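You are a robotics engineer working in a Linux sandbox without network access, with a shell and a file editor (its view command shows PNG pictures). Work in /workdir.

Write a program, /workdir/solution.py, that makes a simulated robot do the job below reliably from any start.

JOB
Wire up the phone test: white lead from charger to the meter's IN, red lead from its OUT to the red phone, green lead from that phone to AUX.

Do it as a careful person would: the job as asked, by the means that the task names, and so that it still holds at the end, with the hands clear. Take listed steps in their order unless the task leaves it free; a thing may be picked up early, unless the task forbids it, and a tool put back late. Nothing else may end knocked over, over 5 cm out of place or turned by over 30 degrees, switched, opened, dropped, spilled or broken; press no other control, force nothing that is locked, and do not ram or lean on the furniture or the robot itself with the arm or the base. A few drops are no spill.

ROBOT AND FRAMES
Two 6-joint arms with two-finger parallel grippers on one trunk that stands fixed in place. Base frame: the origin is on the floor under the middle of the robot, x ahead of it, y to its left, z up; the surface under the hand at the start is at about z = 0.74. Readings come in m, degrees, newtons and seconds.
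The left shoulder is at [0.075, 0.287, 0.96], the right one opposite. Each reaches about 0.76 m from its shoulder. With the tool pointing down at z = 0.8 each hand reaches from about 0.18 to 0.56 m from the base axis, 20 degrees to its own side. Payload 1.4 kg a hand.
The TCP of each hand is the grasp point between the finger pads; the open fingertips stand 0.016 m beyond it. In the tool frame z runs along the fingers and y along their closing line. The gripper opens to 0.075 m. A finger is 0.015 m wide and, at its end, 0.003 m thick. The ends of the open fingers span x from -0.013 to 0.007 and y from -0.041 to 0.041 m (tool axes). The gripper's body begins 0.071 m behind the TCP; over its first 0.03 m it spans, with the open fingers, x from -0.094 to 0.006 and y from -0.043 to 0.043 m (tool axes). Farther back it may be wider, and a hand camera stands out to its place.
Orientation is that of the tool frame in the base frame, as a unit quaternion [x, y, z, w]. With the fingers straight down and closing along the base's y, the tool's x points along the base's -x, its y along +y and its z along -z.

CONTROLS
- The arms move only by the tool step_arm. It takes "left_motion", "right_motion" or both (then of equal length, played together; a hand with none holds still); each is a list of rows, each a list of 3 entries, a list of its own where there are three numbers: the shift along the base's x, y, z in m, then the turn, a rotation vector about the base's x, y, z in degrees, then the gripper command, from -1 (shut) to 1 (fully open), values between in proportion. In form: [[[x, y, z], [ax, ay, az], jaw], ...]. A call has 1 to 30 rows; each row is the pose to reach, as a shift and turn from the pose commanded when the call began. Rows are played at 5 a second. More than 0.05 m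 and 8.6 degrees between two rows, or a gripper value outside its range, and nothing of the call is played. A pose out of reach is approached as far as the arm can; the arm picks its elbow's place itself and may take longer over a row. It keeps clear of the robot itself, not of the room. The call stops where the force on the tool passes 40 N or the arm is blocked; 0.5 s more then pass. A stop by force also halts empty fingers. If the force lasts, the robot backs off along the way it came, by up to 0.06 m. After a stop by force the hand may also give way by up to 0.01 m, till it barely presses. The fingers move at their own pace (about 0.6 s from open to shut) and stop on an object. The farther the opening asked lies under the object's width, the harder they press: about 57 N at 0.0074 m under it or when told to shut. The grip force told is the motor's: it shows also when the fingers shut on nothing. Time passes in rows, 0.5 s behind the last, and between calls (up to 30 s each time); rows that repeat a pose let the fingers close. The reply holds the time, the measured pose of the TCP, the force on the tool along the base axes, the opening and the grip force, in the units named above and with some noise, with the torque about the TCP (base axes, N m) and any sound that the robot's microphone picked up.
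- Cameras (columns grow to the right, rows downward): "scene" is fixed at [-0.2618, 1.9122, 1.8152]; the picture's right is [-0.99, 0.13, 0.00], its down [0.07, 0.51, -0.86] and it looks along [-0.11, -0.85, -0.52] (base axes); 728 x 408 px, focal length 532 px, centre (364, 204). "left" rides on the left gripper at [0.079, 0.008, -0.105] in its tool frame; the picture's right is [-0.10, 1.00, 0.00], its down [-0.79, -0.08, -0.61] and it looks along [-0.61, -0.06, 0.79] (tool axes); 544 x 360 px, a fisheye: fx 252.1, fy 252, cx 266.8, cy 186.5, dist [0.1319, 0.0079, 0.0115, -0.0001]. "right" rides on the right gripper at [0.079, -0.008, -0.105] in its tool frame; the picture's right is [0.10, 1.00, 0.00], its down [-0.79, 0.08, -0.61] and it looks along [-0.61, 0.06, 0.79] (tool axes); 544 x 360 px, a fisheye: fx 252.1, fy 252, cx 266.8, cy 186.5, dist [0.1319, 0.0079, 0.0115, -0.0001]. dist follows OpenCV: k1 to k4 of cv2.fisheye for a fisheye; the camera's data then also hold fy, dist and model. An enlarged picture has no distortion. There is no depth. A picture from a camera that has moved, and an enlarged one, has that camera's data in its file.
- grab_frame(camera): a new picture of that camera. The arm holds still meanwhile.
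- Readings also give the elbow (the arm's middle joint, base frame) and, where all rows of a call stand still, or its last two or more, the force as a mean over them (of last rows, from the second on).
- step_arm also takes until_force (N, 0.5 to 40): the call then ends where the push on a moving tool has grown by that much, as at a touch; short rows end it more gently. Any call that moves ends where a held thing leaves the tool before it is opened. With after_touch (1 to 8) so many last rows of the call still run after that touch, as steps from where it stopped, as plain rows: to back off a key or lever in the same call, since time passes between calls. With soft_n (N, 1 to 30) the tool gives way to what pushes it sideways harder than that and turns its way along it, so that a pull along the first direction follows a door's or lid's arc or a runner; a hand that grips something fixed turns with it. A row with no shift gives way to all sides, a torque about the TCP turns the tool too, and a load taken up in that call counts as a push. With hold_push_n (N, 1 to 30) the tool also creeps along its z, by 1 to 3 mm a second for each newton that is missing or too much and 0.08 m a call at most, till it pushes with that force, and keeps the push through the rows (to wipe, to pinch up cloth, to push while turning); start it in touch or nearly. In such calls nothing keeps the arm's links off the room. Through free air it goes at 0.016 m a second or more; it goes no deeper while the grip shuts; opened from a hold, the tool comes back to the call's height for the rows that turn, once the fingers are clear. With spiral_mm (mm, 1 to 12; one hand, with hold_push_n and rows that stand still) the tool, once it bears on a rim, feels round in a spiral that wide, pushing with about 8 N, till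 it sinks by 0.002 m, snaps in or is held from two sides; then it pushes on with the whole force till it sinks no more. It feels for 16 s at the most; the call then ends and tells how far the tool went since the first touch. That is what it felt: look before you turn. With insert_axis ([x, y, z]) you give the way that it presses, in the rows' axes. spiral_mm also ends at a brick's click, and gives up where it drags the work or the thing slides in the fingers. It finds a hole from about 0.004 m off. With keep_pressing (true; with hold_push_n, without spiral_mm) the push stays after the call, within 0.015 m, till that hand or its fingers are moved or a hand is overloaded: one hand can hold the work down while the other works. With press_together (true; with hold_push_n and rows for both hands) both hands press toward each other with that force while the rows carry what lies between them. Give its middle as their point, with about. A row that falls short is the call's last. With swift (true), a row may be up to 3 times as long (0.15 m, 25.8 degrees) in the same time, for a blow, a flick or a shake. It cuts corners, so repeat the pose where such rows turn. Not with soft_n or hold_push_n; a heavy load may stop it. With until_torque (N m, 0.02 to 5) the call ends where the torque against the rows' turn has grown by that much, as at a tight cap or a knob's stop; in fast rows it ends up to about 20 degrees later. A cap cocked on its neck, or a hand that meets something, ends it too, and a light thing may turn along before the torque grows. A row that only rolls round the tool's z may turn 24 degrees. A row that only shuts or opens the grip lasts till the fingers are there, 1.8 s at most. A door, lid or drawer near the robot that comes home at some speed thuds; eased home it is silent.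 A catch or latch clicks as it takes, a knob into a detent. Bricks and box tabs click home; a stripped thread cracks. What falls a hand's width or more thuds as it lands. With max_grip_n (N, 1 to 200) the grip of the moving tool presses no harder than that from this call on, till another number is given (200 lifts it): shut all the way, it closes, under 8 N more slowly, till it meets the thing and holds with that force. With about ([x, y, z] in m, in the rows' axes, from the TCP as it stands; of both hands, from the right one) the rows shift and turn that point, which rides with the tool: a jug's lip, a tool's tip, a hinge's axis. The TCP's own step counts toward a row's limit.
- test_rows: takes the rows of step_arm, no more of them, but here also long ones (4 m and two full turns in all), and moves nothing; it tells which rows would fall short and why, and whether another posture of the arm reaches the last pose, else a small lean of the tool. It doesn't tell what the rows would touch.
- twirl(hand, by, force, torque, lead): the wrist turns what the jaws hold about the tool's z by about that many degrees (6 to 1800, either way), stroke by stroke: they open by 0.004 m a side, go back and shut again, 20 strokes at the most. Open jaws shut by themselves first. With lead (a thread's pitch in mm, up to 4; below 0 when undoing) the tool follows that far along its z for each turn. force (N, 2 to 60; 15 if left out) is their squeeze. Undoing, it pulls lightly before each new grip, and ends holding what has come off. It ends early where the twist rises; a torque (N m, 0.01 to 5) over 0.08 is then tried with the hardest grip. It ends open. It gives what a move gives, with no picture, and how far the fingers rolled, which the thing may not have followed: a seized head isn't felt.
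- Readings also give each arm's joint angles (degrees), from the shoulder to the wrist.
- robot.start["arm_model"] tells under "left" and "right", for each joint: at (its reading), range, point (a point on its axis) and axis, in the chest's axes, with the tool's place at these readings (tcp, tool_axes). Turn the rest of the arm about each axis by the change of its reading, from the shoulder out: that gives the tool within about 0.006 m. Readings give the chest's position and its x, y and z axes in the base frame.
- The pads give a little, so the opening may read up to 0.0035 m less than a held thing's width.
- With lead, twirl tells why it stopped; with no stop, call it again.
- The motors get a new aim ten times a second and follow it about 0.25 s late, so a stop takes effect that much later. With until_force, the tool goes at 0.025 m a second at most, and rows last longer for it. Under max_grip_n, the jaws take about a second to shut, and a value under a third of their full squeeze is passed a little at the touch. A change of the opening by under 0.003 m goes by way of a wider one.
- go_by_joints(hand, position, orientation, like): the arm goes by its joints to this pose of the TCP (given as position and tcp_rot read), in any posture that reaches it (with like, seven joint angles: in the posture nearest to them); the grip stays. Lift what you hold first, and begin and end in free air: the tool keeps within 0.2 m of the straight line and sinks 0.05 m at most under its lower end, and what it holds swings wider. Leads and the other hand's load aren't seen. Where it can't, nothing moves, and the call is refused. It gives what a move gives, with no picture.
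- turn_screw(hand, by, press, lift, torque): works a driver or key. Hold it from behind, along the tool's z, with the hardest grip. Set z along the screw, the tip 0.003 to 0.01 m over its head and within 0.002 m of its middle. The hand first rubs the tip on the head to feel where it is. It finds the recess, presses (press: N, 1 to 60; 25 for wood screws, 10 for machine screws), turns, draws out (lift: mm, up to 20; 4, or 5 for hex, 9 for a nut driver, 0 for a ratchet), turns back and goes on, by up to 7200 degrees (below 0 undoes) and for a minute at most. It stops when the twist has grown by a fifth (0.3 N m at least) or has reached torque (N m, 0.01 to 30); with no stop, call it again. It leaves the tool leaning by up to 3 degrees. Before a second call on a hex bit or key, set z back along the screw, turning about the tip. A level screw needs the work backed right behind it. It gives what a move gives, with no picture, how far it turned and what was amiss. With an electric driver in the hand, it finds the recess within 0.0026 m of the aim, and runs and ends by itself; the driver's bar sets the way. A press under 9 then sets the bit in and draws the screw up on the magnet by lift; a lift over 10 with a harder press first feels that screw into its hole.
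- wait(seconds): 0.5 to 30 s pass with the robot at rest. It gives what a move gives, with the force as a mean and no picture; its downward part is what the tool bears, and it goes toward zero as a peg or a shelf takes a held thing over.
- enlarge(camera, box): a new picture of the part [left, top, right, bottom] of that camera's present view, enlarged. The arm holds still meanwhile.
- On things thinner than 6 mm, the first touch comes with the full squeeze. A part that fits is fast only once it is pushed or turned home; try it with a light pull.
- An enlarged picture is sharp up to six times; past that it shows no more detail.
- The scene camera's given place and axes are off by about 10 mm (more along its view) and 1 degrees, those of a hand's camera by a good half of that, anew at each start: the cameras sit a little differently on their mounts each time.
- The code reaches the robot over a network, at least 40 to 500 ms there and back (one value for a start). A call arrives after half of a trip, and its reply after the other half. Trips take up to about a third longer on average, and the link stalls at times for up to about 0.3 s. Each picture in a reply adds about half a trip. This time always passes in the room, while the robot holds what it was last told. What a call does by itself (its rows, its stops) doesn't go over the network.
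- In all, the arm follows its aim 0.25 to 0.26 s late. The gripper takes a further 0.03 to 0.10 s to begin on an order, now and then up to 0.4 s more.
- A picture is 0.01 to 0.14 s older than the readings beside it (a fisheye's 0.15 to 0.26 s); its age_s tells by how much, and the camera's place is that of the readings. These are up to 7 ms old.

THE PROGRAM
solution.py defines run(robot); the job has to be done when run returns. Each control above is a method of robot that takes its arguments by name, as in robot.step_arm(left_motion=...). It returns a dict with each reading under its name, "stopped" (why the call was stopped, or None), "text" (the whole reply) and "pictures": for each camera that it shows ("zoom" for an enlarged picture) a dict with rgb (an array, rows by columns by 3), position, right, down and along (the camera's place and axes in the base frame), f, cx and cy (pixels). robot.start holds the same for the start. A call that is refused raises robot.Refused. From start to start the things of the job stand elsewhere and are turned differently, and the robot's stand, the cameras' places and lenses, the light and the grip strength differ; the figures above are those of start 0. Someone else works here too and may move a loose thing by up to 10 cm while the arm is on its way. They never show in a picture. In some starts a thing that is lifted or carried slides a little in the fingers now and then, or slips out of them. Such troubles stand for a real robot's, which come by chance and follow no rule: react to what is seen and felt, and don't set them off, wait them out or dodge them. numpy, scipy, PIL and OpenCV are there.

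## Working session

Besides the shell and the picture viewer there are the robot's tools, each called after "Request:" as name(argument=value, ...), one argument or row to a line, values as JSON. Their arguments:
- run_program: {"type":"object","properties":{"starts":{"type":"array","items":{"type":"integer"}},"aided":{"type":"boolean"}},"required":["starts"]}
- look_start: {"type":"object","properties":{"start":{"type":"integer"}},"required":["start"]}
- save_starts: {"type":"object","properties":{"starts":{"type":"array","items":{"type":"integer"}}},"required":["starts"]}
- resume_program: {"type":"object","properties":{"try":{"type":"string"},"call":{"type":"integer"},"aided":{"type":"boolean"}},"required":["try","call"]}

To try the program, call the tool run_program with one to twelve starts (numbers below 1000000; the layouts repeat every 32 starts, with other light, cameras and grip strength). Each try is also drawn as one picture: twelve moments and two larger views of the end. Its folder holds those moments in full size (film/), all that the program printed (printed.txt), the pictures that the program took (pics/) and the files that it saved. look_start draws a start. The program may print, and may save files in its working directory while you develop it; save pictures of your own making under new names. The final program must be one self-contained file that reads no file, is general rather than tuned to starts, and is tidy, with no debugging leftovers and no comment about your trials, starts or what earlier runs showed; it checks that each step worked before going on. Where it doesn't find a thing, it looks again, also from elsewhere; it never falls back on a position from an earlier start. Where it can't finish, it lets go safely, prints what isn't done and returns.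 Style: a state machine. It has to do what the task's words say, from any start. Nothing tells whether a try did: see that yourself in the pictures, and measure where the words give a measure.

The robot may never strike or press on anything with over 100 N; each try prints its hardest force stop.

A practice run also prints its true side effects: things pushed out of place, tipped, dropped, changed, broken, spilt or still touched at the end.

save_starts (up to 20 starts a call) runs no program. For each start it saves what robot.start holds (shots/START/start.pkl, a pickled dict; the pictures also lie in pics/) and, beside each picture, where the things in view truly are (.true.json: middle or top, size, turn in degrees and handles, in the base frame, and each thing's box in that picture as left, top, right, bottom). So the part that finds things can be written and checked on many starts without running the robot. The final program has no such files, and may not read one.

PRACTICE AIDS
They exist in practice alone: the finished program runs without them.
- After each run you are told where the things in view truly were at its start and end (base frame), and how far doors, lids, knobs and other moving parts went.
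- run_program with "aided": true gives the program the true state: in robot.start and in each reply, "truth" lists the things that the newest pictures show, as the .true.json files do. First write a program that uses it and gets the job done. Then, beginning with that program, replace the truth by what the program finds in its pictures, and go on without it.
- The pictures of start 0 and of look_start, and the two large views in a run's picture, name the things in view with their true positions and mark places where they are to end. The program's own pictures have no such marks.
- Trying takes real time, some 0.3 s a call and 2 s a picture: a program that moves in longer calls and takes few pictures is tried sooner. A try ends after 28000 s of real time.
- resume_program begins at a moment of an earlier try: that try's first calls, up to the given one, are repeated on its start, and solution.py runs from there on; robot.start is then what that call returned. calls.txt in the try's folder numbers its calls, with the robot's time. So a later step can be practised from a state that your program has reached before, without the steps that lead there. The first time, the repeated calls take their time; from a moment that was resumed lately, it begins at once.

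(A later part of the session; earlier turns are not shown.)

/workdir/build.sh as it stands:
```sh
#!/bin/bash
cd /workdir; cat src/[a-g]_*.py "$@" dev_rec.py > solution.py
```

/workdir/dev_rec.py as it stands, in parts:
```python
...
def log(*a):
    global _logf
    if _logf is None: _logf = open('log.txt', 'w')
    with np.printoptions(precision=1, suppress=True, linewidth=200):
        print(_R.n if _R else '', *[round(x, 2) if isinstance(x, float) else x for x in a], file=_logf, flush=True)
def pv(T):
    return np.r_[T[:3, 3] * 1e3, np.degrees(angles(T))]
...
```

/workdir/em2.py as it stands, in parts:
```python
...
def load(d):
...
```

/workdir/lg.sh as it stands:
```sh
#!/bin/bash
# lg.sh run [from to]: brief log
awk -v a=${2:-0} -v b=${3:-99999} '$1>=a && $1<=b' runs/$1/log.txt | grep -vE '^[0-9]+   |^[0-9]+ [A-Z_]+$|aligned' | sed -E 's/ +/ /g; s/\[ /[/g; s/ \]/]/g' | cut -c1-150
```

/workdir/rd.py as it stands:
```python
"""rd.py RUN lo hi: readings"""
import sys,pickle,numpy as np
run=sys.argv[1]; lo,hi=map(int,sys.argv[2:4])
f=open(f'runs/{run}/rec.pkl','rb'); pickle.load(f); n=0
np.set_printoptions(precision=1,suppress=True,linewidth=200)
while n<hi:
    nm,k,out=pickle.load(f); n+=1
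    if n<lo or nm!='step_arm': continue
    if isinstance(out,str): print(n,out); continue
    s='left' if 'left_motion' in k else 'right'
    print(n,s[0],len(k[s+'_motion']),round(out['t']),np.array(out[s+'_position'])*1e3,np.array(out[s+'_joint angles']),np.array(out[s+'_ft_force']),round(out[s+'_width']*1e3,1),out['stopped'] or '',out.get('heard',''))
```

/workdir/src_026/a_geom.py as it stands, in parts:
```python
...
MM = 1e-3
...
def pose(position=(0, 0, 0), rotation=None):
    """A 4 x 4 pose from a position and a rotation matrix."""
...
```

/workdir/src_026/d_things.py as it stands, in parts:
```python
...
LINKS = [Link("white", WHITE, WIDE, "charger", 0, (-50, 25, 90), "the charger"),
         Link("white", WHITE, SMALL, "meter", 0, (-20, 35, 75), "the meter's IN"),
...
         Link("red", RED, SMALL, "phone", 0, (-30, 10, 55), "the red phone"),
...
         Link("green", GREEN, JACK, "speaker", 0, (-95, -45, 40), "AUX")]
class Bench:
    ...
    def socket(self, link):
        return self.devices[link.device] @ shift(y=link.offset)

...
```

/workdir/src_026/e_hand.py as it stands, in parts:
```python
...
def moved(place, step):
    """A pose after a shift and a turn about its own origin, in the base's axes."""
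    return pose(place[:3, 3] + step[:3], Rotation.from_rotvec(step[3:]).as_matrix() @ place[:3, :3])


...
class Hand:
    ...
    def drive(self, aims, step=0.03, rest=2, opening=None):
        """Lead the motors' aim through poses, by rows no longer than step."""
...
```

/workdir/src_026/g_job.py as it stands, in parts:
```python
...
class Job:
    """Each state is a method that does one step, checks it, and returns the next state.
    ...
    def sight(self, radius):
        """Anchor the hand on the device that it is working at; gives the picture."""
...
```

```bash
cd /workdir && ./lg.sh 026_start78 285 400 | head -120; python rd.py 026_start78 326 332 | cut -c1-400
```

```text
290 TABLE wide plug [-0.2 -0.8 0.3] [-2.8 -1.8 8.6]
291 width 14.8
294 held 0.99 70 [-0.1 -0.1 -1.3 0.3 0.2 -0.] 14.8
318 touch [0.4 -0.6 0.1 0.1 -0. -0.4] [-3.1 -2.8 0.2]
323 under 16 [6.5 -0.3 0.1 -0.1 0.1 0.1]
325 under 19 [8.8 -0.3 0.2 0. 0. 0.2]
327 under 22 [8.8 -0.2 0.2 0.1 0.8 0.]
328 SETBACK Setback stopped in row 6 (right hand): the arm was blocked; the commanded pose is now the measured one
340 FOUND 2 [406.5 -72.5 -5.2] [-71.4 -6.3]
340 grip True 31.0 [-18. 0. 0.] 33.0
354 TABLE wide plug [0.2 -1.5 0.3] [-3.2 -2.2 6.5]
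355 width 14.7
358 held 1.0 67 [-0.2 0.1 -1. 0.8 0.3 0.2] 14.7
326 r 7 564 [456.5 -65.5 798.7] [ 33.6  34.7   0.  106.    9.3 106.6  33.1] [-21.7  -2.1  -4. ] 14.8  
328 r 6 567 [451.7 -64.8 796.2] [ 33.8  35.1   0.  105.4  11.  105.9  32.8] [-4.1  0.1  1.1] 14.8 stopped in row 6 (right hand): the arm was blocked; the commanded pose is now the measured one 
329 r 5 569 [447.7 -61.4 798. ] [ 34.4  33.8   0.  107.6   8.7 105.8  33.7] [ 14.    5.2 -17.8] 14.8  
330 r 10 572 [376.6 -65.  769.8] [ 40.9  29.5   0.  123.1   0.7 109.5  39.3] [ 2.8  2.2 -2.4] 14.8  pop
331 r 4 573 [377.6 -65.3 770.1] [ 40.7  29.5   0.  123.1   0.7 109.5  39.3] [ 0.5 -0.2 -2. ] 24.9  
332 r 6 575 [382.5 -61.2 875.9] [ 40.6  15.4   0.  114.4  22.  109.4  39.3] [ 0.9 -0.3 -1.9] 24.9  
```

```bash
cd /workdir && cat src/d_things.py; grep -h "PUSHED" runs/026_*/log.txt | sed -E 's/ +/ /g' | awk '{print $3,$4}' | sort | uniq -c
```

```text
# ---------------------------------------------------------------- the things of the job

TABLE_Z = 0.74
SOCKET_Z = TABLE_Z + 40 * MM
TRUNK_BOXES = np.array([[(-1, -1, -1), (0.158, 1, 0.845)], [(-1, -1, -1), (0.11, 1, 1)]])
SEATED_PLUG_BOX = np.array([(-95, -6, -40), (0, 6, 4)]) * MM
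RED, GREEN, WHITE = (1.0, -0.5, -0.5), (-0.5, 1.0, -0.5), (0.1, 0.3, 0.6)
YELLOW, DARK, STEEL, ANY = (0.6, 0.3, -0.9), (-0.4, -0.4, -0.2), (0.0, 0.6, 0.4), (0.0, 0.0, 0.0)


def line(start, end, colour):
    """Edge points between two points given in millimetres."""
    start, run = np.array(start) * MM, np.subtract(end, start) * MM
    count = max(1, round(np.linalg.norm(run) / (0.94 * MM)))
    return Edges(start + np.outer(np.arange(0.5, count) / count, run), [unit(run)] * count, colour)


def loop(corners, colour=BRIGHT):
    return Edges.join([line(start, end, colour) for start, end in zip(corners, np.roll(corners, -1, axis=0))])


def letters(text):
    shapes = [np.array([pair.split(",") for pair in shape.split()], float) / 10 for shape in text.split("/")]
    return [loop(np.insert(shape, 0, 0, axis=1)) for shape in shapes]


def slot(y, width, height, colour=BRIGHT, turning=1):
    """The border of a rectangle on a face; the colour lies outside it, or inside with turning -1."""
    corners = [(0, y + a * width / 2, b * height / 2) for a, b in ((1, 1), (-1, 1), (-1, -1), (1, -1))]
    return loop(corners[::turning], colour)


def oval(y, z, across, up, colour=BRIGHT, turning=1):
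    around = np.linspace(0, 2 * np.pi * turning, 24 if across < 10 else 60, endpoint=False)
    return loop(np.c_[0 * around, y + across * np.cos(around), z + up * np.sin(around)], colour)


class Look:
    """A bolted-down device, in millimetres: x runs into its face, y to the left, z up, from its first socket."""

    def __init__(self, low, high, colour, marks):
        self.low, self.high = np.array(low) * MM, np.array(high) * MM
        self.corners = block(low, high, 2.1)
        self.colour, self.marks = colour, Edges.join(marks)
        self.middle = np.array([0, (self.low[1] + self.high[1]) / 2, 0])

    def fine(self, place):
        return self.marks

    def coarse(self, place):
        if self.colour is None:
            return self.marks
        return Edges.join([self.marks, silhouette(self.corners, place, 0.003, self.colour)])


OUT_Y, JACK_Y = -54.4, -28.95
LOOKS = {
    "charger": Look((0, -36.9, -37.6), (99, 36.9, 35.5), WHITE, letters(CHARGER_PRINT) + [slot(0, 13.4, 5.75)]),
    "meter": Look((0, -76.5, -37.7), (86, 22, 35.6), YELLOW,
                  letters(METER_PRINT) + [slot(0, 9.65, 3.55), slot(OUT_Y, 13.4, 5.65)]),
    "phone": Look((0, -45.5, -37.2), (155, 38.3, 8.3), None, [
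        slot(0, 9.4, 3.5), slot(0, 11.05, 5.15, STEEL, -1),
        oval(JACK_Y, 0, 2.15, 2.15), oval(JACK_Y, 0, 3, 3, STEEL, -1),
        line((0.3, 24.8, -3.72), (0.3, -33, -3.72), RED), line((2.8, -32, 4.55), (2.8, 23.8, 4.55), RED),
        line((10, 31.95, 4.55), (90, 31.95, 4.55), RED), line((90, -39.9, 4.55), (10, -39.9, 4.55), RED),
        line((3.4, 33.2, 3.1), (3.4, 33.2, -2.6), RED), line((3.4, -41.3, -2.6), (3.4, -41.3, 3.1), RED),
        line((31.3, -33, -39.6), (31.3, 20.7, -39.6), BRIGHT),
        loop([(60.3, 12.8, 5.2), (37.85, 11.3, 5.2), (40.65, -28.75, 5.2), (63.1, -27.2, 5.2)])]),
    "speaker": Look((0, -96.8, -37.9), (69.5, 24.2, 45.2), DARK, letters(SPEAKER_PRINT) + [
        oval(0, 0, 2.15, 2.15), oval(0, 0, 3.05, 3.05, turning=-1),
        oval(-59.1, 2.75, 28.1, 30.3), oval(-59.1, 2.75, 30.1, 32.3, turning=-1),
        line((0, -60, -37.8), (0, 20, -37.8), BRIGHT)]),
}


class Shape:
    """A plug: x runs along it to its tip, from the middle of its body's front."""

    def __init__(self, name, size, body, metal, sleeve):
        self.name, self.body, self.metal, self.sleeve = name, body, metal, sleeve
        self.length, self.width, self.height = np.array(size) * MM
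        self.reach = metal[:, 0].max()
        self.cord = lathe((sleeve[:, 0].min() / MM, 2), (sleeve[:, 0].min() / MM - 30, 2))

    def outline(self, place, colour, with_metal=False):
        solids, parts = [self.body, self.sleeve] + [self.metal] * with_metal, []
        for solid in solids:
            edges = silhouette(solid, place, 0.003, colour, 0.5 if solid is self.sleeve else 1.0)
            points = carry(place, edges.points)
            covered = [covers(other, place, points, -0.003 if other is self.metal else 0.003)
                       for other in solids + [self.cord] if other is not solid]
            parts.append(edges.only(~np.any(covered, axis=0)))
        return Edges.join(parts)


WIDE = Shape("wide plug", (28, 16, 9), block((-28, -8, -4.5), (0, 8, 4.5), 2.0),
             wedge((0, 12, 4.6), (7.1, 12, 4.6), (9.1, 10.7, 1.5)), lathe((-28, 3.35), (-37, 2.55)))
SMALL = Shape("small plug", (25.7, 12.4, 7.9), block((-25.7, -6.2, -3.95), (0, 6.2, 3.95), 2.0),
              wedge((0, 8.3, 2.4), (4.6, 8.3, 2.4), (6.5, 7, 1)), lathe((-25.7, 3.35), (-35.9, 2.45)))
JACK = Shape("jack plug", (25.6, 8.8, 8.8), lathe((0, 4.1), (-0.3, 4.38), (-25.3, 4.38), (-25.6, 4.1)),
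             lathe((0, 1.75), (11.8, 1.75), (13.3, 1.1), (14, 0.2)), lathe((-25.6, 3.3), (-34.7, 2.55)))
CORD_WIDTH = 4 * MM


class Link:
    """A plug and its socket, at an offset along its device. Beside that socket's y lies the plug's berth on the bench:
    the least, best and greatest y from where it can be picked up without touching what is plugged in before it."""

    def __init__(self, lead, colour, shape, device, offset, berth, socket):
        self.colour, self.shape, self.device = colour, shape, device
        self.offset, self.berth = offset * MM, np.array(berth) * MM
        self.name = f"the {lead} lead's {shape.name} in {socket}"

    @property
    def earlier(self):
        return LINKS[:LINKS.index(self)]

    @property
    def partner(self):
        return LINKS[LINKS.index(self) ^ 1]

    @property
    def side(self):
        """1 for the left end of a lead, -1 for its right end."""
        return -1 if self.partner in self.earlier else 1

    @property
    def other_colours(self):
        return {WHITE, RED, GREEN} - {self.colour}

    def renderings(self, picture, with_metal=False):
        """The forms of a picture in which the plug may show best, each with the plug's outline in it."""
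        yield picture, lambda place: self.shape.outline(place, self.colour)
        if self.colour == WHITE:
            yield picture.blueness(), lambda place: self.shape.outline(place, self.colour, with_metal)


LINKS = [Link("white", WHITE, WIDE, "charger", 0, (-50, 25, 90), "the charger"),
         Link("white", WHITE, SMALL, "meter", 0, (-20, 35, 75), "the meter's IN"),
         Link("red", RED, WIDE, "meter", OUT_Y, (-70, -15, 10), "the meter's OUT"),
         Link("red", RED, SMALL, "phone", 0, (-30, 10, 55), "the red phone"),
         Link("green", GREEN, JACK, "phone", JACK_Y, (-95, -55, -15), "the red phone"),
         Link("green", GREEN, JACK, "speaker", 0, (-95, -45, 40), "AUX")]


class Bench:
    """The devices as far as they are found, and the plugs that sit in them."""

    def __init__(self):
        self.devices, self.plugged = {}, []

    def socket(self, link):
        return self.devices[link.device] @ shift(y=link.offset)

    def berth(self, link):
        """Where a plug best lies before it is plugged in."""
        return self.socket(link) @ shift(-0.08, link.berth[1], TABLE_Z + link.shape.height / 2 - SOCKET_Z)

    def front(self, y):
        """The x of the row of faces at a given y."""
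        places = sorted((place[1, 3], place[0, 3]) for place in self.devices.values())
        return np.interp(y, *zip(*places))

    def middle(self, name):
        """The y of a device's middle."""
        return carry(self.devices[name], LOOKS[name].middle)[1]

    def nearest(self, y):
        """The names of the devices, by their distance from a given y."""
        return sorted(self.devices, key=lambda name: abs(self.middle(name) - y))

    def bodies(self):
        """Corners of the convex things that stand over the bench."""
        parts = [(place, LOOKS[name].corners) for name, place in self.devices.items()]
        parts += [(self.socket(link), part) for link in self.plugged for part in (link.shape.body, link.shape.sleeve)]
        return [carry(place, corners) for place, corners in parts]

    def clear(self, points, margin, to_come=()):
        """Whether points keep off the devices, the plugs in them with their hanging cords, and the robot's own body."""
        boxes = [(place, LOOKS[name].low, LOOKS[name].high) for name, place in self.devices.items()]
        boxes += [(self.socket(link), *SEATED_PLUG_BOX) for link in [*self.plugged, *to_come]]
        boxes += [(np.eye(4), *box) for box in TRUNK_BOXES]
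        for place, low, high in boxes:
            local = carry(inverse(place), points)
            if np.all((local > low - margin) & (local < high + margin), axis=1).any():
                return False
        return True
      9 0 13
      2 0 16
      1 0 9
      3 1 13
      1 1 16
      9 1 9
      1 2 13
     10 2 16
      1 2 19
      9 3 13
      3 3 16
      1 4 13
     10 4 16
      1 4 19
     11 5 16
      1 5 19
```

```bash
cd /workdir && cat dev_rec.py rd.py; python - <<'E'
import pickle
r=pickle.load(open('runs/026_start78/rec.pkl','rb'))
print(type(r), len(r))
for k in range(319,333):
    e=r[k]
    print(k, type(e))
    try:
        rep=e[2] if isinstance(e,(tuple,list)) else e
        print(e[0], {a:b for a,b in rep.items() if a in ('heard','stopped')}, repr(rep.get('text'))[:600])
    except Exception as ex: print(ex, e)
E
```

```text
import pickle as _pk
_CAP = globals().get('_CAP', 2600)
class _Cap(BaseException): pass
class _Rec:
    t = 0
    def __init__(s, r):
        s.r, s.start, s.Refused, s.f, s.n = r, r.start, r.Refused, open('rec.pkl', 'wb'), 0
        _pk.dump(('start', {}, r.start), s.f)
    def __getattr__(s, name):
        def call(**kw):
            s.n += 1
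            try:
                out = getattr(s.r, name)(**kw)
            except s.Refused as e:
                _pk.dump((name, kw, 'REFUSED ' + str(e)), s.f); s.f.flush(); raise
            s.t = out.get('t', s.t)
            if s.t > _CAP: raise _Cap
            lean = dict(out)
            if out.get('pictures'): lean['pictures'] = {k: {a: b for a, b in v.items() if a != 'rgb'} for k, v in out['pictures'].items()}
            _pk.dump((name, kw, lean), s.f); s.f.flush()
            return out
        return call
_run = run
_R = None
def run(robot):
    global _R
    _R = _Rec(robot)
    try: _run(_R)
    except _Cap: print('dev time cap')
_logf = None
def log(*a):
    global _logf
    if _logf is None: _logf = open('log.txt', 'w')
    with np.printoptions(precision=1, suppress=True, linewidth=200):
        print(_R.n if _R else '', *[round(x, 2) if isinstance(x, float) else x for x in a], file=_logf, flush=True)
def pv(T):
    return np.r_[T[:3, 3] * 1e3, np.degrees(angles(T))]
def dbg(name, picture, outline, place, hidden=None):
    pass
"""rd.py RUN lo hi: readings"""
import sys,pickle,numpy as np
run=sys.argv[1]; lo,hi=map(int,sys.argv[2:4])
f=open(f'runs/{run}/rec.pkl','rb'); pickle.load(f); n=0
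np.set_printoptions(precision=1,suppress=True,linewidth=200)
while n<hi:
    nm,k,out=pickle.load(f); n+=1
    if n<lo or nm!='step_arm': continue
    if isinstance(out,str): print(n,out); continue
    s='left' if 'left_motion' in k else 'right'
    print(n,s[0],len(k[s+'_motion']),round(out['t']),np.array(out[s+'_position'])*1e3,np.array(out[s+'_joint angles']),np.array(out[s+'_ft_force']),round(out[s+'_width']*1e3,1),out['stopped'] or '',out.get('heard',''))
<class 'tuple'> 3Traceback (most recent call last):
  File "<stdin>", line 5, in <module>
IndexError: tuple index out of range
```

```bash
cd /workdir && python - <<'E'
import pickle
f=open('runs/026_start78/rec.pkl','rb'); pickle.load(f); n=0
while n<331:
    nm,k,out=pickle.load(f); n+=1
    if n>=321:
        print(n,nm,repr(out.get('heard')), out['text'][:700].replace('\n',' | '))
        print()
E
grep -h "PUSHED" runs/02[3-6]_*/log.txt | sed -E 's/ +/ /g' | grep -v snap
```

```text
321 step_arm None t: 554.5 | left_position: [0.2899, 0.3778, 0.9919] | left_tcp_rot: [-0.022, 0.994, 0.004, 0.104] | left_ft_force: [0.4, 0.0, 0.4] | left_mean force: [-0.2, -0.13, -0.28] | left_torque: [0.02, 0.0, 0.03] | left_width: 0.0249 | left_finger_force: 0.2 | left_joint angles: [-18.0, -7.8, 0.0, 108.2, 68.0, 87.0, -15.2] | left_elbow: [0.044, 0.2941, 1.2214] | right_position: [0.4482, -0.0648, 0.7972] | right_tcp_rot: [0.029, 0.956, 0.024, 0.29] | right_ft_force: [-15.5, -3.2, -5.8] | right_mean force: [-14.5, -3.43, -5.96] | right_torque: [0.06, 0.2, -0.07] | right_width: 0.0148 | right_finger_force: 50.0 | right_joint angles: [34.4, 33.9, 0.0, 107.9, 8.5, 106.8, 33.4] | right_elbow: [0.1971, -0.2084, 1.18] | right joints allow a turn 

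322 step_arm None t: 556.6 | left_position: [0.2899, 0.3778, 0.9919] | left_tcp_rot: [-0.022, 0.994, 0.004, 0.104] | left_ft_force: [-0.7, -0.8, -0.4] | left_mean force: [0.37, 0.0, 0.0] | left_torque: [0.05, 0.01, 0.01] | left_width: 0.0249 | left_finger_force: 0.1 | left_joint angles: [-18.0, -7.8, 0.0, 108.2, 68.0, 87.0, -15.2] | left_elbow: [0.044, 0.2941, 1.2214] | right_position: [0.4515, -0.0646, 0.7972] | right_tcp_rot: [0.031, 0.956, 0.025, 0.292] | right_ft_force: [-14.4, -3.4, -6.3] | right_mean force: [-14.62, -3.22, -5.76] | right_torque: [-0.02, 0.41, -0.01] | right_width: 0.0148 | right_finger_force: 49.6 | right_joint angles: [34.2, 34.2, 0.0, 107.4, 8.3, 106.9, 33.3] | right_elbow: [0.1995, -0.2061, 1.1801] | right joints allow a

323 enlarge None 2.62 times; it has an f, cx and cy of its own

324 step_arm None t: 560.0 | left_position: [0.2899, 0.3777, 0.9919] | left_tcp_rot: [-0.022, 0.994, 0.004, 0.104] | left_ft_force: [0.0, -0.1, -0.6] | left_mean force: [-0.08, -0.1, 0.27] | left_torque: [0.02, 0.0, 0.05] | left_width: 0.0249 | left_finger_force: 0.0 | left_joint angles: [-18.0, -7.8, 0.0, 108.2, 68.0, 87.0, -15.2] | left_elbow: [0.044, 0.2941, 1.2214] | right_position: [0.4552, -0.0652, 0.798] | right_tcp_rot: [0.033, 0.954, 0.026, 0.295] | right_ft_force: [-19.7, -2.0, -5.7] | right_mean force: [-17.94, -1.68, -5.72] | right_torque: [0.03, 0.2, -0.11] | right_width: 0.0148 | right_finger_force: 50.2 | right_joint angles: [33.9, 34.4, 0.0, 107.1, 8.0, 106.8, 33.1] | right_elbow: [0.1997, -0.2054, 1.1759] | right joints allow a t

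325 enlarge None 2.63 times; it has an f, cx and cy of its own

326 step_arm None t: 563.7 | left_position: [0.2899, 0.3778, 0.9919] | left_tcp_rot: [-0.022, 0.994, 0.004, 0.104] | left_ft_force: [0.7, -0.4, 0.4] | left_mean force: [0.13, 0.19, -0.03] | left_torque: [0.02, -0.03, 0.02] | left_width: 0.0249 | left_finger_force: 0.1 | left_joint angles: [-18.0, -7.8, 0.0, 108.2, 68.0, 87.0, -15.2] | left_elbow: [0.044, 0.2941, 1.2214] | right_position: [0.4565, -0.0655, 0.7987] | right_tcp_rot: [0.033, 0.956, 0.024, 0.29] | right_ft_force: [-21.7, -2.1, -4.0] | right_mean force: [-23.22, -2.46, -4.3] | right_torque: [0.0, 0.24, -0.16] | right_width: 0.0148 | right_finger_force: 49.9 | right_joint angles: [33.6, 34.7, 0.0, 106.0, 9.3, 106.6, 33.1] | right_elbow: [0.2024, -0.2078, 1.1773] | right joints allow a t

327 enlarge None 2.63 times; it has an f, cx and cy of its own

328 step_arm None t: 567.2 | left_position: [0.2899, 0.3779, 0.9919] | left_tcp_rot: [-0.023, 0.994, 0.004, 0.104] | left_ft_force: [0.0, 0.1, 1.2] | left_mean force: [-0.64, -0.37, 1.02] | left_torque: [0.0, -0.01, 0.02] | left_width: 0.0249 | left_finger_force: 0.1 | left_joint angles: [-18.0, -7.8, 0.0, 108.2, 68.0, 87.0, -15.2] | left_elbow: [0.044, 0.2941, 1.2214] | right_position: [0.4517, -0.0648, 0.7962] | right_tcp_rot: [0.026, 0.96, 0.022, 0.277] | right_ft_force: [-4.1, 0.1, 1.1] | right_mean force: [-31.79, -6.49, -1.98] | right_torque: [-0.05, -0.1, -0.04] | right_width: 0.0148 | right_finger_force: 50.3 | right_joint angles: [33.8, 35.1, 0.0, 105.4, 11.0, 105.9, 32.8] | right_elbow: [0.2027, -0.2027, 1.1771] | right joints allow a t

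329 step_arm None t: 569.0 | left_position: [0.2898, 0.3778, 0.9919] | left_tcp_rot: [-0.023, 0.994, 0.004, 0.104] | left_ft_force: [-0.8, 1.3, -0.1] | left_mean force: [0.04, 0.02, 0.39] | left_torque: [-0.02, 0.0, 0.0] | left_width: 0.0249 | left_finger_force: 0.0 | left_joint angles: [-18.0, -7.8, 0.0, 108.2, 68.0, 87.0, -15.2] | left_elbow: [0.044, 0.2941, 1.2214] | right_position: [0.4477, -0.0614, 0.798] | right_tcp_rot: [0.03, 0.957, 0.033, 0.286] | right_ft_force: [14.0, 5.2, -17.8] | right_mean force: [13.58, 4.99, -17.3] | right_torque: [0.06, 0.4, 0.13] | right_width: 0.0148 | right_finger_force: 49.7 | right_joint angles: [34.4, 33.8, 0.0, 107.6, 8.7, 105.8, 33.7] | right_elbow: [0.2001, -0.2061, 1.1806] | right joints allow a turn ab

330 step_arm 'pop' t: 571.7 | left_position: [0.2898, 0.3778, 0.9919] | left_tcp_rot: [-0.023, 0.994, 0.004, 0.104] | left_ft_force: [0.2, 1.2, 0.0] | left_mean force: [0.25, -0.17, 0.57] | left_torque: [-0.03, 0.0, 0.0] | left_width: 0.0249 | left_finger_force: 0.0 | left_joint angles: [-18.0, -7.8, 0.0, 108.2, 68.0, 87.0, -15.2] | left_elbow: [0.044, 0.2941, 1.2214] | right_position: [0.3766, -0.065, 0.7698] | right_tcp_rot: [0.026, 0.96, 0.02, 0.28] | right_ft_force: [2.8, 2.2, -2.4] | right_mean force: [2.56, 2.11, -2.33] | right_torque: [0.01, 0.06, 0.07] | right_width: 0.0148 | right_finger_force: 50.1 | right_joint angles: [40.9, 29.5, 0.0, 123.1, 0.7, 109.5, 39.3] | right_elbow: [0.1769, -0.2024, 1.1911] | right joints allow a turn about t

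331 step_arm None t: 573.4 | left_position: [0.2898, 0.3778, 0.9919] | left_tcp_rot: [-0.023, 0.994, 0.004, 0.104] | left_ft_force: [0.8, 1.4, 0.8] | left_mean force: [0.46, -0.06, 0.07] | left_torque: [0.0, 0.01, -0.03] | left_width: 0.0249 | left_finger_force: 0.1 | left_joint angles: [-18.0, -7.8, 0.0, 108.2, 68.0, 87.0, -15.2] | left_elbow: [0.044, 0.2941, 1.2214] | right_position: [0.3776, -0.0653, 0.7701] | right_tcp_rot: [0.028, 0.959, 0.02, 0.281] | right_ft_force: [0.5, -0.2, -2.0] | right_mean force: [1.04, 0.37, -2.2] | right_torque: [-0.01, 0.04, 0.01] | right_width: 0.0249 | right_finger_force: 0.0 | right_joint angles: [40.7, 29.5, 0.0, 123.1, 0.7, 109.5, 39.3] | right_elbow: [0.1769, -0.2024, 1.1911] | right joints allow a turn abo

624 PUSHED 5 16 [-1.4 2.2 -1.5 0. 0.1 0.1] 14.0
579 PUSHED 4 16 [-3.3 -1.1 -1.2 0.4 0.7 0.2] 14.0
470 PUSHED 1 16 [ 2.5 -0.5 1.9 -0.4 -0.1 0.2] 6.5
```

```bash
cd /workdir && cat x_trouble.py; python - <<'E'
import pickle,glob,collections
for run in sorted(glob.glob('runs/02[3-6]_*')):
    f=open(run+'/rec.pkl','rb'); pickle.load(f); n=0; ev=[]
    try:
        while True:
            nm,k,out=pickle.load(f); n+=1
            if isinstance(out,str): ev.append((n,'REF')); continue
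            if out.get('heard'): ev.append((n,out['heard'][:25]))
            if out.get('stopped'): ev.append((n,'STOP'))
    except EOFError: pass
    c=collections.Counter(e[1] for e in ev)
    print(run[5:],n,dict(c),[e for e in ev if e[1]!='snap'])
E
grep -h "OUT " runs/02[3-6]_*/log.txt | grep -v LAY | grep -v LINK | head
```

```text
_CAP = 2800
_done = set()
def _drop(job, key):
    if key in _done: return
    _done.add(key)
    log("INJECT", key)
    hand = job.hand
    hand.grip(hand.width + 0.012); hand.grip(0)
    raise Setback("injected slip")
_measure, _push, _lay, _align = Job.measure, Job.push, Job.lay_down, Job.align
def measure(self):
    out = _measure(self)
    if LINKS.index(self.link) in (0, 3): _drop(self, ('m', LINKS.index(self.link)))
    return out
def align(self):
    if LINKS.index(self.link) in (1, 4) and ('a', LINKS.index(self.link)) not in _done:
        self.hand.go(self.poised(-0.02), step=0.015, rest=3)
        _drop(self, ('a', LINKS.index(self.link)))
    return _align(self)
def lay_down(self):
    if len(self.moves) == 1: _drop(self, 'lay')
    return _lay(self)
Job.measure, Job.align, Job.lay_down = measure, align, lay_down
023_start13 735 {'STOP': 1, 'snap': 6} [(232, 'STOP')]
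023_start17 586 {'snap': 6} []
023_start21 499 {'snap': 6} []
023_start23 592 {'snap': 6} []
024_start36 590 {'snap': 6} []
024_start41 664 {'snap': 3} []
024_start48 529 {'snap': 6} []
024_start51 541 {'snap': 6} []
024_start56 688 {'snap': 6} []
024_start58 510 {'snap': 6} []
024_start60 582 {'snap': 6} []
024_start63 706 {'snap': 6} []
025_start34 693 {'snap': 6, 'thud': 1} [(425, 'thud')]
025_start38 736 {'snap': 6, 'STOP': 1} [(589, 'STOP')]
025_start39 809 {'snap': 6, 'thud': 1} [(438, 'thud')]
025_start43 823 {'snap': 6, 'thud': 1} [(551, 'thud')]
026_start41 576 {'snap': 6} []
026_start64 591 {'snap': 6} []
026_start65 520 {'snap': 6} []
026_start69 564 {'snap': 6} []
026_start72 480 {'snap': 6} []
026_start74 799 {'snap': 6} []
026_start78 606 {'snap': 6, 'STOP': 1, 'pop': 1} [(328, 'STOP'), (330, 'pop')]
026_start79 590 {'snap': 6} []
026_start82 567 {'snap': 6} []
026_start86 541 {'snap': 6} []
026_start91 559 {'snap': 6} []
026_start93 526 {'snap': 6} []
```

```bash
cd /workdir && cat src/f_see.py
```

```text
# ---------------------------------------------------------------- seeing

def find_mount(hand):
    """Place the camera on the hand from where it sees the tips of the open fingers."""
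    tool, heels, rays = inverse(hand.told_mount), [], []
    for side in (-1, 1):
        tip = finger(side, FULL_OPENING, FINGER_TIP)

        def outline(place):
            edges = silhouette(tip, place, 0.002, DARK)
            return edges.only(edges.points[:, 2] > -8 * MM)

        heel = HEEL + (0, side * FULL_OPENING / 2, 0)
        picture = hand.look(carry(hand.place, heel - (0, 0, 6 * MM)), 0.2)
        guess = tool
        for radius in (170, 40, 20):
            slid, _ = slide_outline(picture, outline, [shift(z=z * MM) @ guess for z in (0, -5, 5)], radius)
            guess = pose(carry(slid, heel) - carry(tool, heel)) @ tool
        fit = max((fit_pose(picture, outline, shift(z=z * MM) @ guess, spread(5 * MM, 0.5 * DEG), (12, 8, 6, 4, 3, 2))
                   for z in (0, -2, 2)), key=Fit.merit)
        dbg("tip", picture, outline, fit.place)
        log("  tip", fit.share, fit.count, pv(inverse(tool) @ guess), pv(inverse(tool) @ fit.place))
        if fit.share < 0.7:
            return False
        heels.append(heel)
        rays.append(unit(carry(fit.place, heel)))

    def misses(step):
        bearings = unit(carry(tool @ from_vector(step), heels)) - rays
        return np.r_[bearings.ravel() / 0.0005, step / spread(6 * MM, 0.5 * DEG)]

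    hand.mount = inverse(tool @ from_vector(least_squares(misses, np.zeros(6), x_scale=MM).x))
    return True


def find_device(hand, picture, look, hidden):
    """Search a wide picture for a device and fit it in a closer one; gives its pose in the camera's frame, or None."""
    camera = inverse(picture.place)
    guesses = [camera @ pose((x, picture.place[1, 3] + y, SOCKET_Z)) @ turn(roll=roll * DEG)
               for x, y, roll in product(np.arange(0.43, 0.63, 0.025), np.arange(-0.13, 0.17, 0.065), (-3, 3))]
    guess, score = slide_outline(picture, look.coarse, guesses, 45)
    log("  wide", score, pv(picture.place @ guess))
    if score < 0.25:
        return None
    middle = carry(guess, look.middle)
    close = hand.look(carry(picture.place, middle), 0.07 / np.linalg.norm(middle))
    for _ in range(2):
        guesses = [pose(middle * farther) @ guess @ turn(yaw, 0, roll) for farther in (-0.05, -0.025, 0, 0.025, 0.05)
                   for yaw in (-5 * DEG, 0, 5 * DEG) for roll in (-3 * DEG, 0, 3 * DEG)]
        guess, _ = slide_outline(close, look.coarse, guesses, 40, hidden)
        fit = fit_pose(close, look.coarse, guess, spread(0.02, 5 * DEG), (8, 6, 4), hidden)
        fit = fit_pose(close, look.fine, fit.place, spread(0.02, 5 * DEG), (5, 4, 3, 2, 2), hidden)
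        dbg("find", close, look.fine, fit.place, hidden)
        log("  close", fit.share, fit.count, pv(picture.place @ fit.place))
        if fit.share > 0.8 and fit.count > 150:
            return fit.place
    return None


def track_device(hand, look, place, radius, hidden):
    """Fit a device expected within a radius of a pose, and anchor the hand on it; gives the picture, or None."""
    middle = carry(place, 0.77 * look.middle - (0, 0, 8 * MM))
    picture = hand.look(middle, 0.062 / np.linalg.norm(middle - hand.camera[:3, 3]))
    guess = inverse(picture.place) @ place
    pixels = int(radius / np.linalg.norm(guess[:3, 3]) * picture.focal[0]) + 4
    guesses = [pose(guess[:3, 3] * farther) @ guess @ turn(roll=roll)
               for farther in (0, -0.025, 0.025, -0.05, 0.05) for roll in (0, -2 * DEG, 2 * DEG)]
    start, _ = slide_outline(picture, look.coarse, guesses, pixels, hidden)
    prior = pose(start[:3, 3], guess[:3, :3])
    fit = fit_pose(picture, look.fine, start, spread(4 * MM, 0.5 * DEG), (6, 4, 3, 2, 2), hidden, prior)
    dbg("dev", picture, look.fine, fit.place, hidden)
    log("  device", fit.share, fit.count, pv(inverse(guess) @ fit.place))
    if fit.share < 0.5 or fit.count < 40:
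        return None
    hand.anchor(fit.place, place)
    picture.place = hand.camera
    return picture


class TopView:
    """The bench as seen from straight above, a pixel a millimetre: how much each spot has each lead's colour."""

    def __init__(self, hand, picture, middle, radius, bodies):
        xs, ys = (np.arange(value - radius, value + radius, MM) for value in middle[:2])
        self.grid = np.dstack([*np.meshgrid(xs, ys, indexing="ij"), np.full((len(xs), len(ys)), TABLE_Z + 4 * MM)])
        self.camera = inverse(picture.place)
        pixels = picture.pixels(carry(self.camera, self.grid))
        seen = picture.holds(pixels) & ~self.where(hand.hides) & ~np.any([self.behind(body) for body in bodies], axis=0)
        colours = sample(picture.rgb, pixels)
        usual = np.median(colours[seen], axis=0) + 1 if seen.any() else np.ones(3)
        colours[~seen] = usual
        bare = cv2.medianBlur(np.clip(colours * 110 / usual, 0, 255).astype(np.uint8), 71) * usual / 110
        red, green, blue = np.moveaxis(np.log((colours + 8) / (bare + 8)).astype(np.float32), 2, 0)
        fields = {WHITE: np.minimum((blue - 0.15) / 0.25, (blue - red + 0.05) / 0.1),
                  RED: (red - green - 0.15) / 0.3, GREEN: (green - red - 0.15) / 0.3}
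        self.fields = {colour: np.clip(field, 0, 1) * seen for colour, field in fields.items()}

    def where(self, test):
        """A test on points of the camera's frame, made at every other spot and spread over all."""
        points = carry(self.camera, self.grid[::2, ::2])
        found = test(points.reshape(-1, 3)).reshape(points.shape[:2])
        return found.repeat(2, axis=0).repeat(2, axis=1)[:self.grid.shape[0], :self.grid.shape[1]]

    def behind(self, body):
        return self.where(lambda points: covers(body, self.camera, points, 0.004))

    def erase(self, body):
        keep = ~self.behind(body)
        self.fields = {colour: field * keep for colour, field in self.fields.items()}

    def at(self, points, colours):
        """The strongest of these colours at each point."""
        pixels = (points - self.grid[0, 0])[None, :, 1::-1] / MM
        return np.max([sample(self.fields[colour], pixels)[0] for colour in colours], axis=0)

    def littered(self, place, along, across, colours):
        """Square millimetres of these colours in a rectangle of a pose's frame."""
        spots = [(x, y, 0) for x in np.arange(*along, MM) for y in np.arange(*across, MM)]
        return np.sum(self.at(carry(place, spots), colours) > 0.5)

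    def plugs(self, link):
        """Poses that look like a link's plug, the likeliest first."""
        shape, yaws = link.shape, np.arange(-180, 180, 10) * DEG
        stamps = [plug_stamp(shape, yaw) for yaw in yaws]
        scores = np.array([cv2.filter2D(self.fields[link.colour], -1, stamp, borderType=cv2.BORDER_CONSTANT)
                           for stamp in stamps])
        best, guesses = scores.max(axis=0), []
        while len(guesses) < 4 and best.max() > 0.5:
            cell = np.unravel_index(best.argmax(), best.shape)
            yaw = yaws[scores[:, cell[0], cell[1]].argmax()]
            log("  guess", float(best.max()), self.grid[cell] * 1e3, yaw / DEG)
            middle = pose((*self.grid[cell][:2], TABLE_Z + shape.height / 2))
            guesses.append(middle @ turn(yaw) @ shift(shape.length / 2))
            best[np.linalg.norm(self.grid - self.grid[cell], axis=2) < 27 * MM] = 0
        return guesses

    def course(self, link, plug):
        """Poses 5 mm apart along a lead, from the front of a plug as far as its cord can be followed."""
        places = [plug @ shift(-x * MM) for x in range(0, 40, 5)]
        ahead = np.array([(-x, y, 0) for x in range(3, 14) for y in (-1, 0, 1)]) * MM
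        bends = np.arange(-25, 26, 2.5) * DEG
        while len(places) < 44:
            scores = [self.at(carry(places[-1] @ turn(bend), ahead), [link.colour]).mean() - 0.2 * abs(bend)
                      for bend in bends]
            if max(scores) < 0.25:
                break
            places.append(places[-1] @ turn(bends[np.argmax(scores)]) @ shift(-5 * MM))
        return places

    def overlap(self, link, course, width):
        """Square millimetres of other leads on each piece of a strip along the near half of a lead's course."""
        places = (course + [course[-1] @ shift(-x * MM) for x in (5, 10)])[:35]
        along, across = (-4.5 * MM, 0), ((MM - width) / 2, width / 2)
        return np.array([self.littered(place, along, across, link.other_colours) for place in places])

    def sweeps_over(self, link, pivot, start, end):
        """Whether a lead that is swung about a pivot from one point to another passes over another lead."""
        points = [pivot + out * (point - pivot)
                  for out, point in product(np.linspace(0.25, 1, 40), np.linspace(start, end, 40))]
        return np.sum(self.at(np.array(points), link.other_colours) > 0.5) > 10


def plug_stamp(shape, yaw):
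    """Weights that sum a colour over a plug's body and cord, less that colour round about."""
    rows, columns = np.mgrid[-32:33, -32:33] * MM
    along = rows * np.cos(yaw) + columns * np.sin(yaw)
    across = np.abs(columns * np.cos(yaw) - rows * np.sin(yaw))
    end, side = shape.length / 2, shape.width / 2
    areas = ((0.85, (np.abs(along) < end - MM) & (across < side - 0.5 * MM)),
             (0.15, (along < -end) & (along > -end - 14 * MM) & (across < 2 * MM)),
             (-0.6, (np.abs(along) < end) & (across > side + MM) & (across < side + 4 * MM)),
             (-0.3, (along < -end - 3 * MM) & (along > -end - 14 * MM) & (across > 4.5 * MM) & (across < 8 * MM)),
             (-0.1, (along > end + 3 * MM) & (along < end + 17 * MM) & (across < 3 * MM)))
    return sum(weight * area / area.sum() for weight, area in areas).astype(np.float32)


def fit_lying_plug(hand, picture, link, place, radius):
    """Fit a plug expected within a radius of a pose, flat or else nose down; gives its pose in the base frame."""
    guess, back = inverse(picture.place) @ place, shift(-link.shape.length / 2)
    fit, scale = Fit(guess), picture.focal[0] / np.linalg.norm(guess[:3, 3])
    reaches = np.maximum(np.array([1.2, 0.9, 0.6, 0.4, 0.3, 0.3]) * MM * scale, 2)
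    for pitch, leeway, edge in ((0, 1, 1), (11, 5, 1.3), (24, 5, 1.3)):
        leans = [back @ turn(yaw * DEG) @ inverse(back) @ turn(pitch=pitch * DEG) for yaw in (0, -7, 7)]
        guesses = [pose(guess[:3, 3] * farther) @ guess @ lean for farther in (0, -0.05, 0.05) for lean in leans]
        doubt = [0.01] * 3 + [1 * DEG, leeway * DEG, 10 * DEG]
        for rendering, outline in link.renderings(picture):
            start, _ = slide_outline(rendering, outline, guesses, int(radius * scale), hand.hides)
            other = fit_pose(rendering, outline, start, doubt, reaches, hand.hides)
            fit = other if other.merit() > edge * fit.merit() else fit
        if fit.share > 0.96:
            break
    dbg("plug", picture, outline, fit.place, hand.hides)
    fit.place = picture.place @ fit.place
    log("  plug", fit.share, fit.count, pv(fit.place))
    return fit


def confirm_plug(hand, link, guess):
    """Take a close look at what seems to be a link's plug; gives its pose on the bench, or None."""
    middle = carry(guess, (-link.shape.length / 2, 0, 0))
    picture = hand.look(middle, 0.15)
    fit = fit_lying_plug(hand, picture, link, guess, 6 * MM)
    if fit.share < 0.7 or fit.count < 25 or abs(fit.place[2, 3] - guess[2, 3]) > 0.025:
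        return None
    if fit.share < 0.95 and link.partner.shape is not link.shape:
        if fit_lying_plug(hand, picture, link.partner, guess, 6 * MM).share > fit.share:
            return None
    ray = fit.place[:3, 3] - picture.place[:3, 3]
    return upright(pose(ray * (guess[2, 3] - fit.place[2, 3]) / ray[2]) @ fit.place, guess[2, 3])


def fit_held_plug(hand, link, held):
    """Fit the plug between the fingers; gives its pose in the hand."""
    def hidden(points):
        return hand.hides(points, 0.003)

    picture = hand.look(carry(hand.place @ held, (-0.6 * link.shape.length, 0, 0)), 0.1)
    back, doubt = shift(-0.7 * link.shape.length), [4 * MM, 2 * MM, 2 * MM, 1 * DEG, 5 * DEG, 1 * DEG]
    fit = Fit(inverse(hand.mount) @ held)
    for pitch, (rendering, outline) in product((0, -6, 6, -13, 13), link.renderings(picture, with_metal=True)):
        guess = inverse(hand.mount) @ held @ back @ turn(pitch=pitch * DEG) @ inverse(back)
        start, _ = slide_outline(rendering, outline, [guess], 40, hidden)
        other = fit_pose(rendering, outline, start, doubt, (10, 7, 5, 3, 3), hidden)
        fit = other if other.merit() > (1 + abs(pitch) / 40) * fit.merit() else fit
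    dbg("held", picture, outline, fit.place, hidden)
    fit.place = hand.mount @ fit.place
    return fit


def seat_error(hand, picture, link, socket):
    """How far a plug's rear end shows from where it is when the plug is home; infinite if no plug shows."""
    guess, doubt = inverse(picture.place) @ socket, [0.01] * 3 + [1 * DEG, 2 * DEG, 5 * DEG]
    fits = [fit_pose(picture, lambda place: link.shape.outline(place, ANY), guess, doubt, (5, 4, 3, 2), hand.hides)]
    for rendering, outline in link.renderings(picture):
        guesses = [pose(guess[:3, 3] * farther) @ guess @ turn(yaw * DEG)
                   for farther, yaw in product((0, -0.04), (0, -6, 6))]
        start, _ = slide_outline(rendering, outline, guesses, 25, hand.hides)
        fits.append(fit_pose(rendering, outline, start, doubt, (5, 4, 3, 2), hand.hides))
    fit = max(fits, key=Fit.merit)
    dbg("seat", picture, outline, fit.place, hand.hides)
    seen, home = (carry(place, (-link.shape.length, 0, 0)) for place in (fit.place, guess))
    log("  seat", [round(f.share, 2) for f in fits], fit.count, pv(inverse(guess) @ fit.place), np.linalg.norm(np.cross(unit(seen), home)) * 1e3)
    return np.linalg.norm(np.cross(unit(seen), home)) if fit.share > 0.6 else np.inf
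```

```bash
cd /workdir && cat > x_loose.py <<'E'


_CAP = 2800
_done = set()
_push = Job.push
def push(self):
    k = LINKS.index(self.link)
    sel = int(self.robot.start["left_position"][0] * 1e4) % 2
    plan = ({0: (5, 7), 3: (5, 8), 5: (5, 9, 11)}, {1: (5,), 2: (5, 9, 11), 4: (5, 9, 11)})[sel]
    if k not in plan or k in _done:
        return _push(self)
    _done.add(k)
    hand, axis = self.hand, self.socket[:3, 0]
    base, start = hand.aim, hand.read[:3, 3]
    hand.heard = ""
    for force in plan[k] + (2, 0):
        lead = np.clip((hand.read[:3, 3] - start) @ axis, 0, 0.03)
        spring = hand.spring((self.socket @ self.tip)[:3, 3], axis * force)
        hand.drive([moved(pose(axis * lead) @ base, spring)], step=0.004)
    self.sight(8 * MM)
    log("INJECT loose", k, pv(self.tip), hand.heard)
    return self.release
Job.push = push
E
./build.sh x_loose.py; python - <<'E'
import pickle
for s in (72,65,93,86,21):
    import glob
    r=glob.glob(f'runs/02[3-6]_start{s}')[0]
    st=pickle.load(open(r+'/rec.pkl','rb'))[2]
    print(s,int(st["left_position"][0]*1e4)%2)
E
```

```text
72 1
65 0
93 1
86 1
21 0
```

Request:
run_program(
  starts=[72,65,93,21],
)

```text
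start 72: the program ran to its end; ended at 857 s after 520 calls; force stops 0; side effects: none; picture: runs/027_start72/film.png
truly, at the start (base frame, m): white lead middle [0.275, 0.153, 0.742]; white wide plug middle [0.389, 0.179, 0.744], turned -106.0 degrees; white small plug middle [0.346, 0.072, 0.744], turned -106.0 degrees; red lead middle [0.34, -0.067, 0.742]; red wide plug middle [0.436, 0.004, 0.744], turned -83.0 degrees; red small plug middle [0.439, -0.117, 0.744], turned -83.0 degrees; green lead middle [0.267, -0.289, 0.742]; green jack plug middle [0.369, -0.222, 0.744], turned -85.0 degrees; green jack plug middle [0.367, -0.342, 0.744], turned -85.0 degrees; burnt charging board middle [0.3, 0.39, 0.743], turned -90.0 degrees; new charging board middle [0.35, 0.5, 0.751], turned -90.0 degrees; board rest middle [0.35, 0.5, 0.744], turned -90.0 degrees; phone leaflet middle [0.566, 0.69, 0.882], turned -90.0 degrees
truly, at the end (base frame, m): white lead middle [0.368, 0.107, 0.76]; white wide plug middle [0.461, 0.18, 0.78], turned -90.0 degrees; white small plug middle [0.461, 0.037, 0.78], turned -90.0 degrees; red lead middle [0.365, -0.092, 0.76]; red wide plug middle [0.457, -0.017, 0.78], turned -89.0 degrees; red small plug middle [0.461, -0.161, 0.78], turned -90.0 degrees; green lead middle [0.367, -0.256, 0.76]; green jack plug middle [0.464, -0.19, 0.78], turned -90.0 degrees; green jack plug middle [0.464, -0.32, 0.78], turned -90.0 degrees; burnt charging board middle [0.3, 0.39, 0.743], turned -90.0 degrees; new charging board middle [0.35, 0.5, 0.751], turned -90.0 degrees; board rest middle [0.35, 0.5, 0.744], turned -90.0 degrees; phone leaflet middle [0.566, 0.69, 0.882], turned -90.0 degrees
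All three leads are plugged in.

start 65: the program ran to its end; ended at 907 s after 603 calls; force stops 0; side effects: none; picture: runs/027_start65/film.png
truly, at the start (base frame, m): white lead middle [0.39, 0.276, 0.742]; white wide plug middle [0.496, 0.328, 0.744], turned -92.0 degrees; white small plug middle [0.479, 0.213, 0.744], turned -92.0 degrees; red lead middle [0.366, 0.077, 0.742]; red wide plug middle [0.449, 0.163, 0.744], turned -73.0 degrees; red small plug middle [0.472, 0.044, 0.744], turned -73.0 degrees; green lead middle [0.354, -0.239, 0.742]; green jack plug middle [0.431, -0.144, 0.744], turned -67.0 degrees; green jack plug middle [0.466, -0.26, 0.744], turned -67.0 degrees; burnt charging board middle [0.35, 0.49, 0.743], turned -90.0 degrees; new charging board middle [0.4, 0.6, 0.751], turned -90.0 degrees; board rest middle [0.4, 0.6, 0.744], turned -90.0 degrees
truly, at the end (base frame, m): white lead middle [0.416, 0.205, 0.76]; white wide plug middle [0.506, 0.28, 0.78], turned -89.0 degrees; white small plug middle [0.511, 0.137, 0.78], turned -90.0 degrees; red lead middle [0.416, 0.011, 0.76]; red wide plug middle [0.511, 0.083, 0.78], turned -90.0 degrees; red small plug middle [0.507, -0.061, 0.78], turned -90.0 degrees; green lead middle [0.416, -0.155, 0.76]; green jack plug middle [0.514, -0.09, 0.78], turned -90.0 degrees; green jack plug middle [0.514, -0.22, 0.78], turned -90.0 degrees; burnt charging board middle [0.35, 0.49, 0.743], turned -90.0 degrees; board rest middle [0.4, 0.6, 0.744], turned -90.0 degrees; new charging board middle [0.4, 0.6, 0.751], turned -90.0 degrees
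All three leads are plugged in.

start 93: the program ran to its end; ended at 928 s after 612 calls; force stops 0; side effects: none; picture: runs/027_start93/film.png
truly, at the start (base frame, m): white lead middle [0.272, 0.271, 0.742]; white wide plug middle [0.38, 0.319, 0.744], turned -94.0 degrees; white small plug middle [0.359, 0.205, 0.744], turned -94.0 degrees; red lead middle [0.325, 0.011, 0.742]; red wide plug middle [0.387, 0.113, 0.744], turned -61.0 degrees; red small plug middle [0.435, 0.002, 0.744], turned -61.0 degrees; green lead middle [0.226, -0.09, 0.742]; green jack plug middle [0.347, -0.076, 0.744], turned -112.0 degrees; green jack plug middle [0.291, -0.183, 0.744], turned -112.0 degrees; burnt charging board middle [0.3, 0.49, 0.743], turned -90.0 degrees
truly, at the end (base frame, m): white lead middle [0.368, 0.208, 0.759]; white wide plug middle [0.461, 0.28, 0.78], turned -90.0 degrees; white small plug middle [0.461, 0.137, 0.779], turned -90.0 degrees; red lead middle [0.366, 0.01, 0.76]; red wide plug middle [0.457, 0.083, 0.78], turned -91.0 degrees; red small plug middle [0.461, -0.061, 0.78], turned -90.0 degrees; green lead middle [0.367, -0.156, 0.76]; green jack plug middle [0.464, -0.09, 0.78], turned -90.0 degrees; green jack plug middle [0.464, -0.22, 0.78], turned -90.0 degrees; burnt charging board middle [0.3, 0.49, 0.743], turned -90.0 degrees; board rest middle [0.35, 0.6, 0.744], turned -90.0 degrees; new charging board middle [0.35, 0.6, 0.751], turned -90.0 degrees
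All three leads are plugged in.

start 21: the program ran to its end; ended at 1102 s after 592 calls; force stops 0; side effects: none; picture: runs/027_start21/film.png
truly, at the start (base frame, m): white lead middle [0.259, 0.194, 0.742]; white wide plug middle [0.32, 0.295, 0.744], turned -60.0 degrees; white small plug middle [0.368, 0.189, 0.744], turned -60.0 degrees; red lead middle [0.325, -0.018, 0.742]; red wide plug middle [0.41, 0.066, 0.744], turned -75.0 degrees; red small plug middle [0.43, -0.053, 0.744], turned -75.0 degrees; green lead middle [0.216, -0.075, 0.742]; green jack plug middle [0.335, -0.045, 0.745], turned -106.0 degrees; green jack plug middle [0.291, -0.161, 0.744], turned -105.0 degrees; burnt charging board middle [0.3, 0.49, 0.743], turned -90.0 degrees; board rest middle [0.35, 0.6, 0.744], turned -90.0 degrees; new charging board middle [0.35, 0.6, 0.751], turned -90.0 degrees
truly, at the end (base frame, m): white lead middle [0.366, 0.206, 0.76]; white wide plug middle [0.456, 0.28, 0.78], turned -89.0 degrees; white small plug middle [0.461, 0.137, 0.78], turned -90.0 degrees; red lead middle [0.366, 0.008, 0.76]; red wide plug middle [0.461, 0.083, 0.78], turned -90.0 degrees; red small plug middle [0.457, -0.062, 0.78], turned -86.0 degrees; green lead middle [0.366, -0.155, 0.76]; green jack plug middle [0.464, -0.09, 0.78], turned -90.0 degrees; green jack plug middle [0.464, -0.22, 0.78], turned -90.0 degrees; burnt charging board middle [0.3, 0.49, 0.743], turned -90.0 degrees; board rest middle [0.35, 0.6, 0.744], turned -90.0 degrees; new charging board middle [0.35, 0.6, 0.751], turned -90.0 degrees
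All three leads are plugged in.
```

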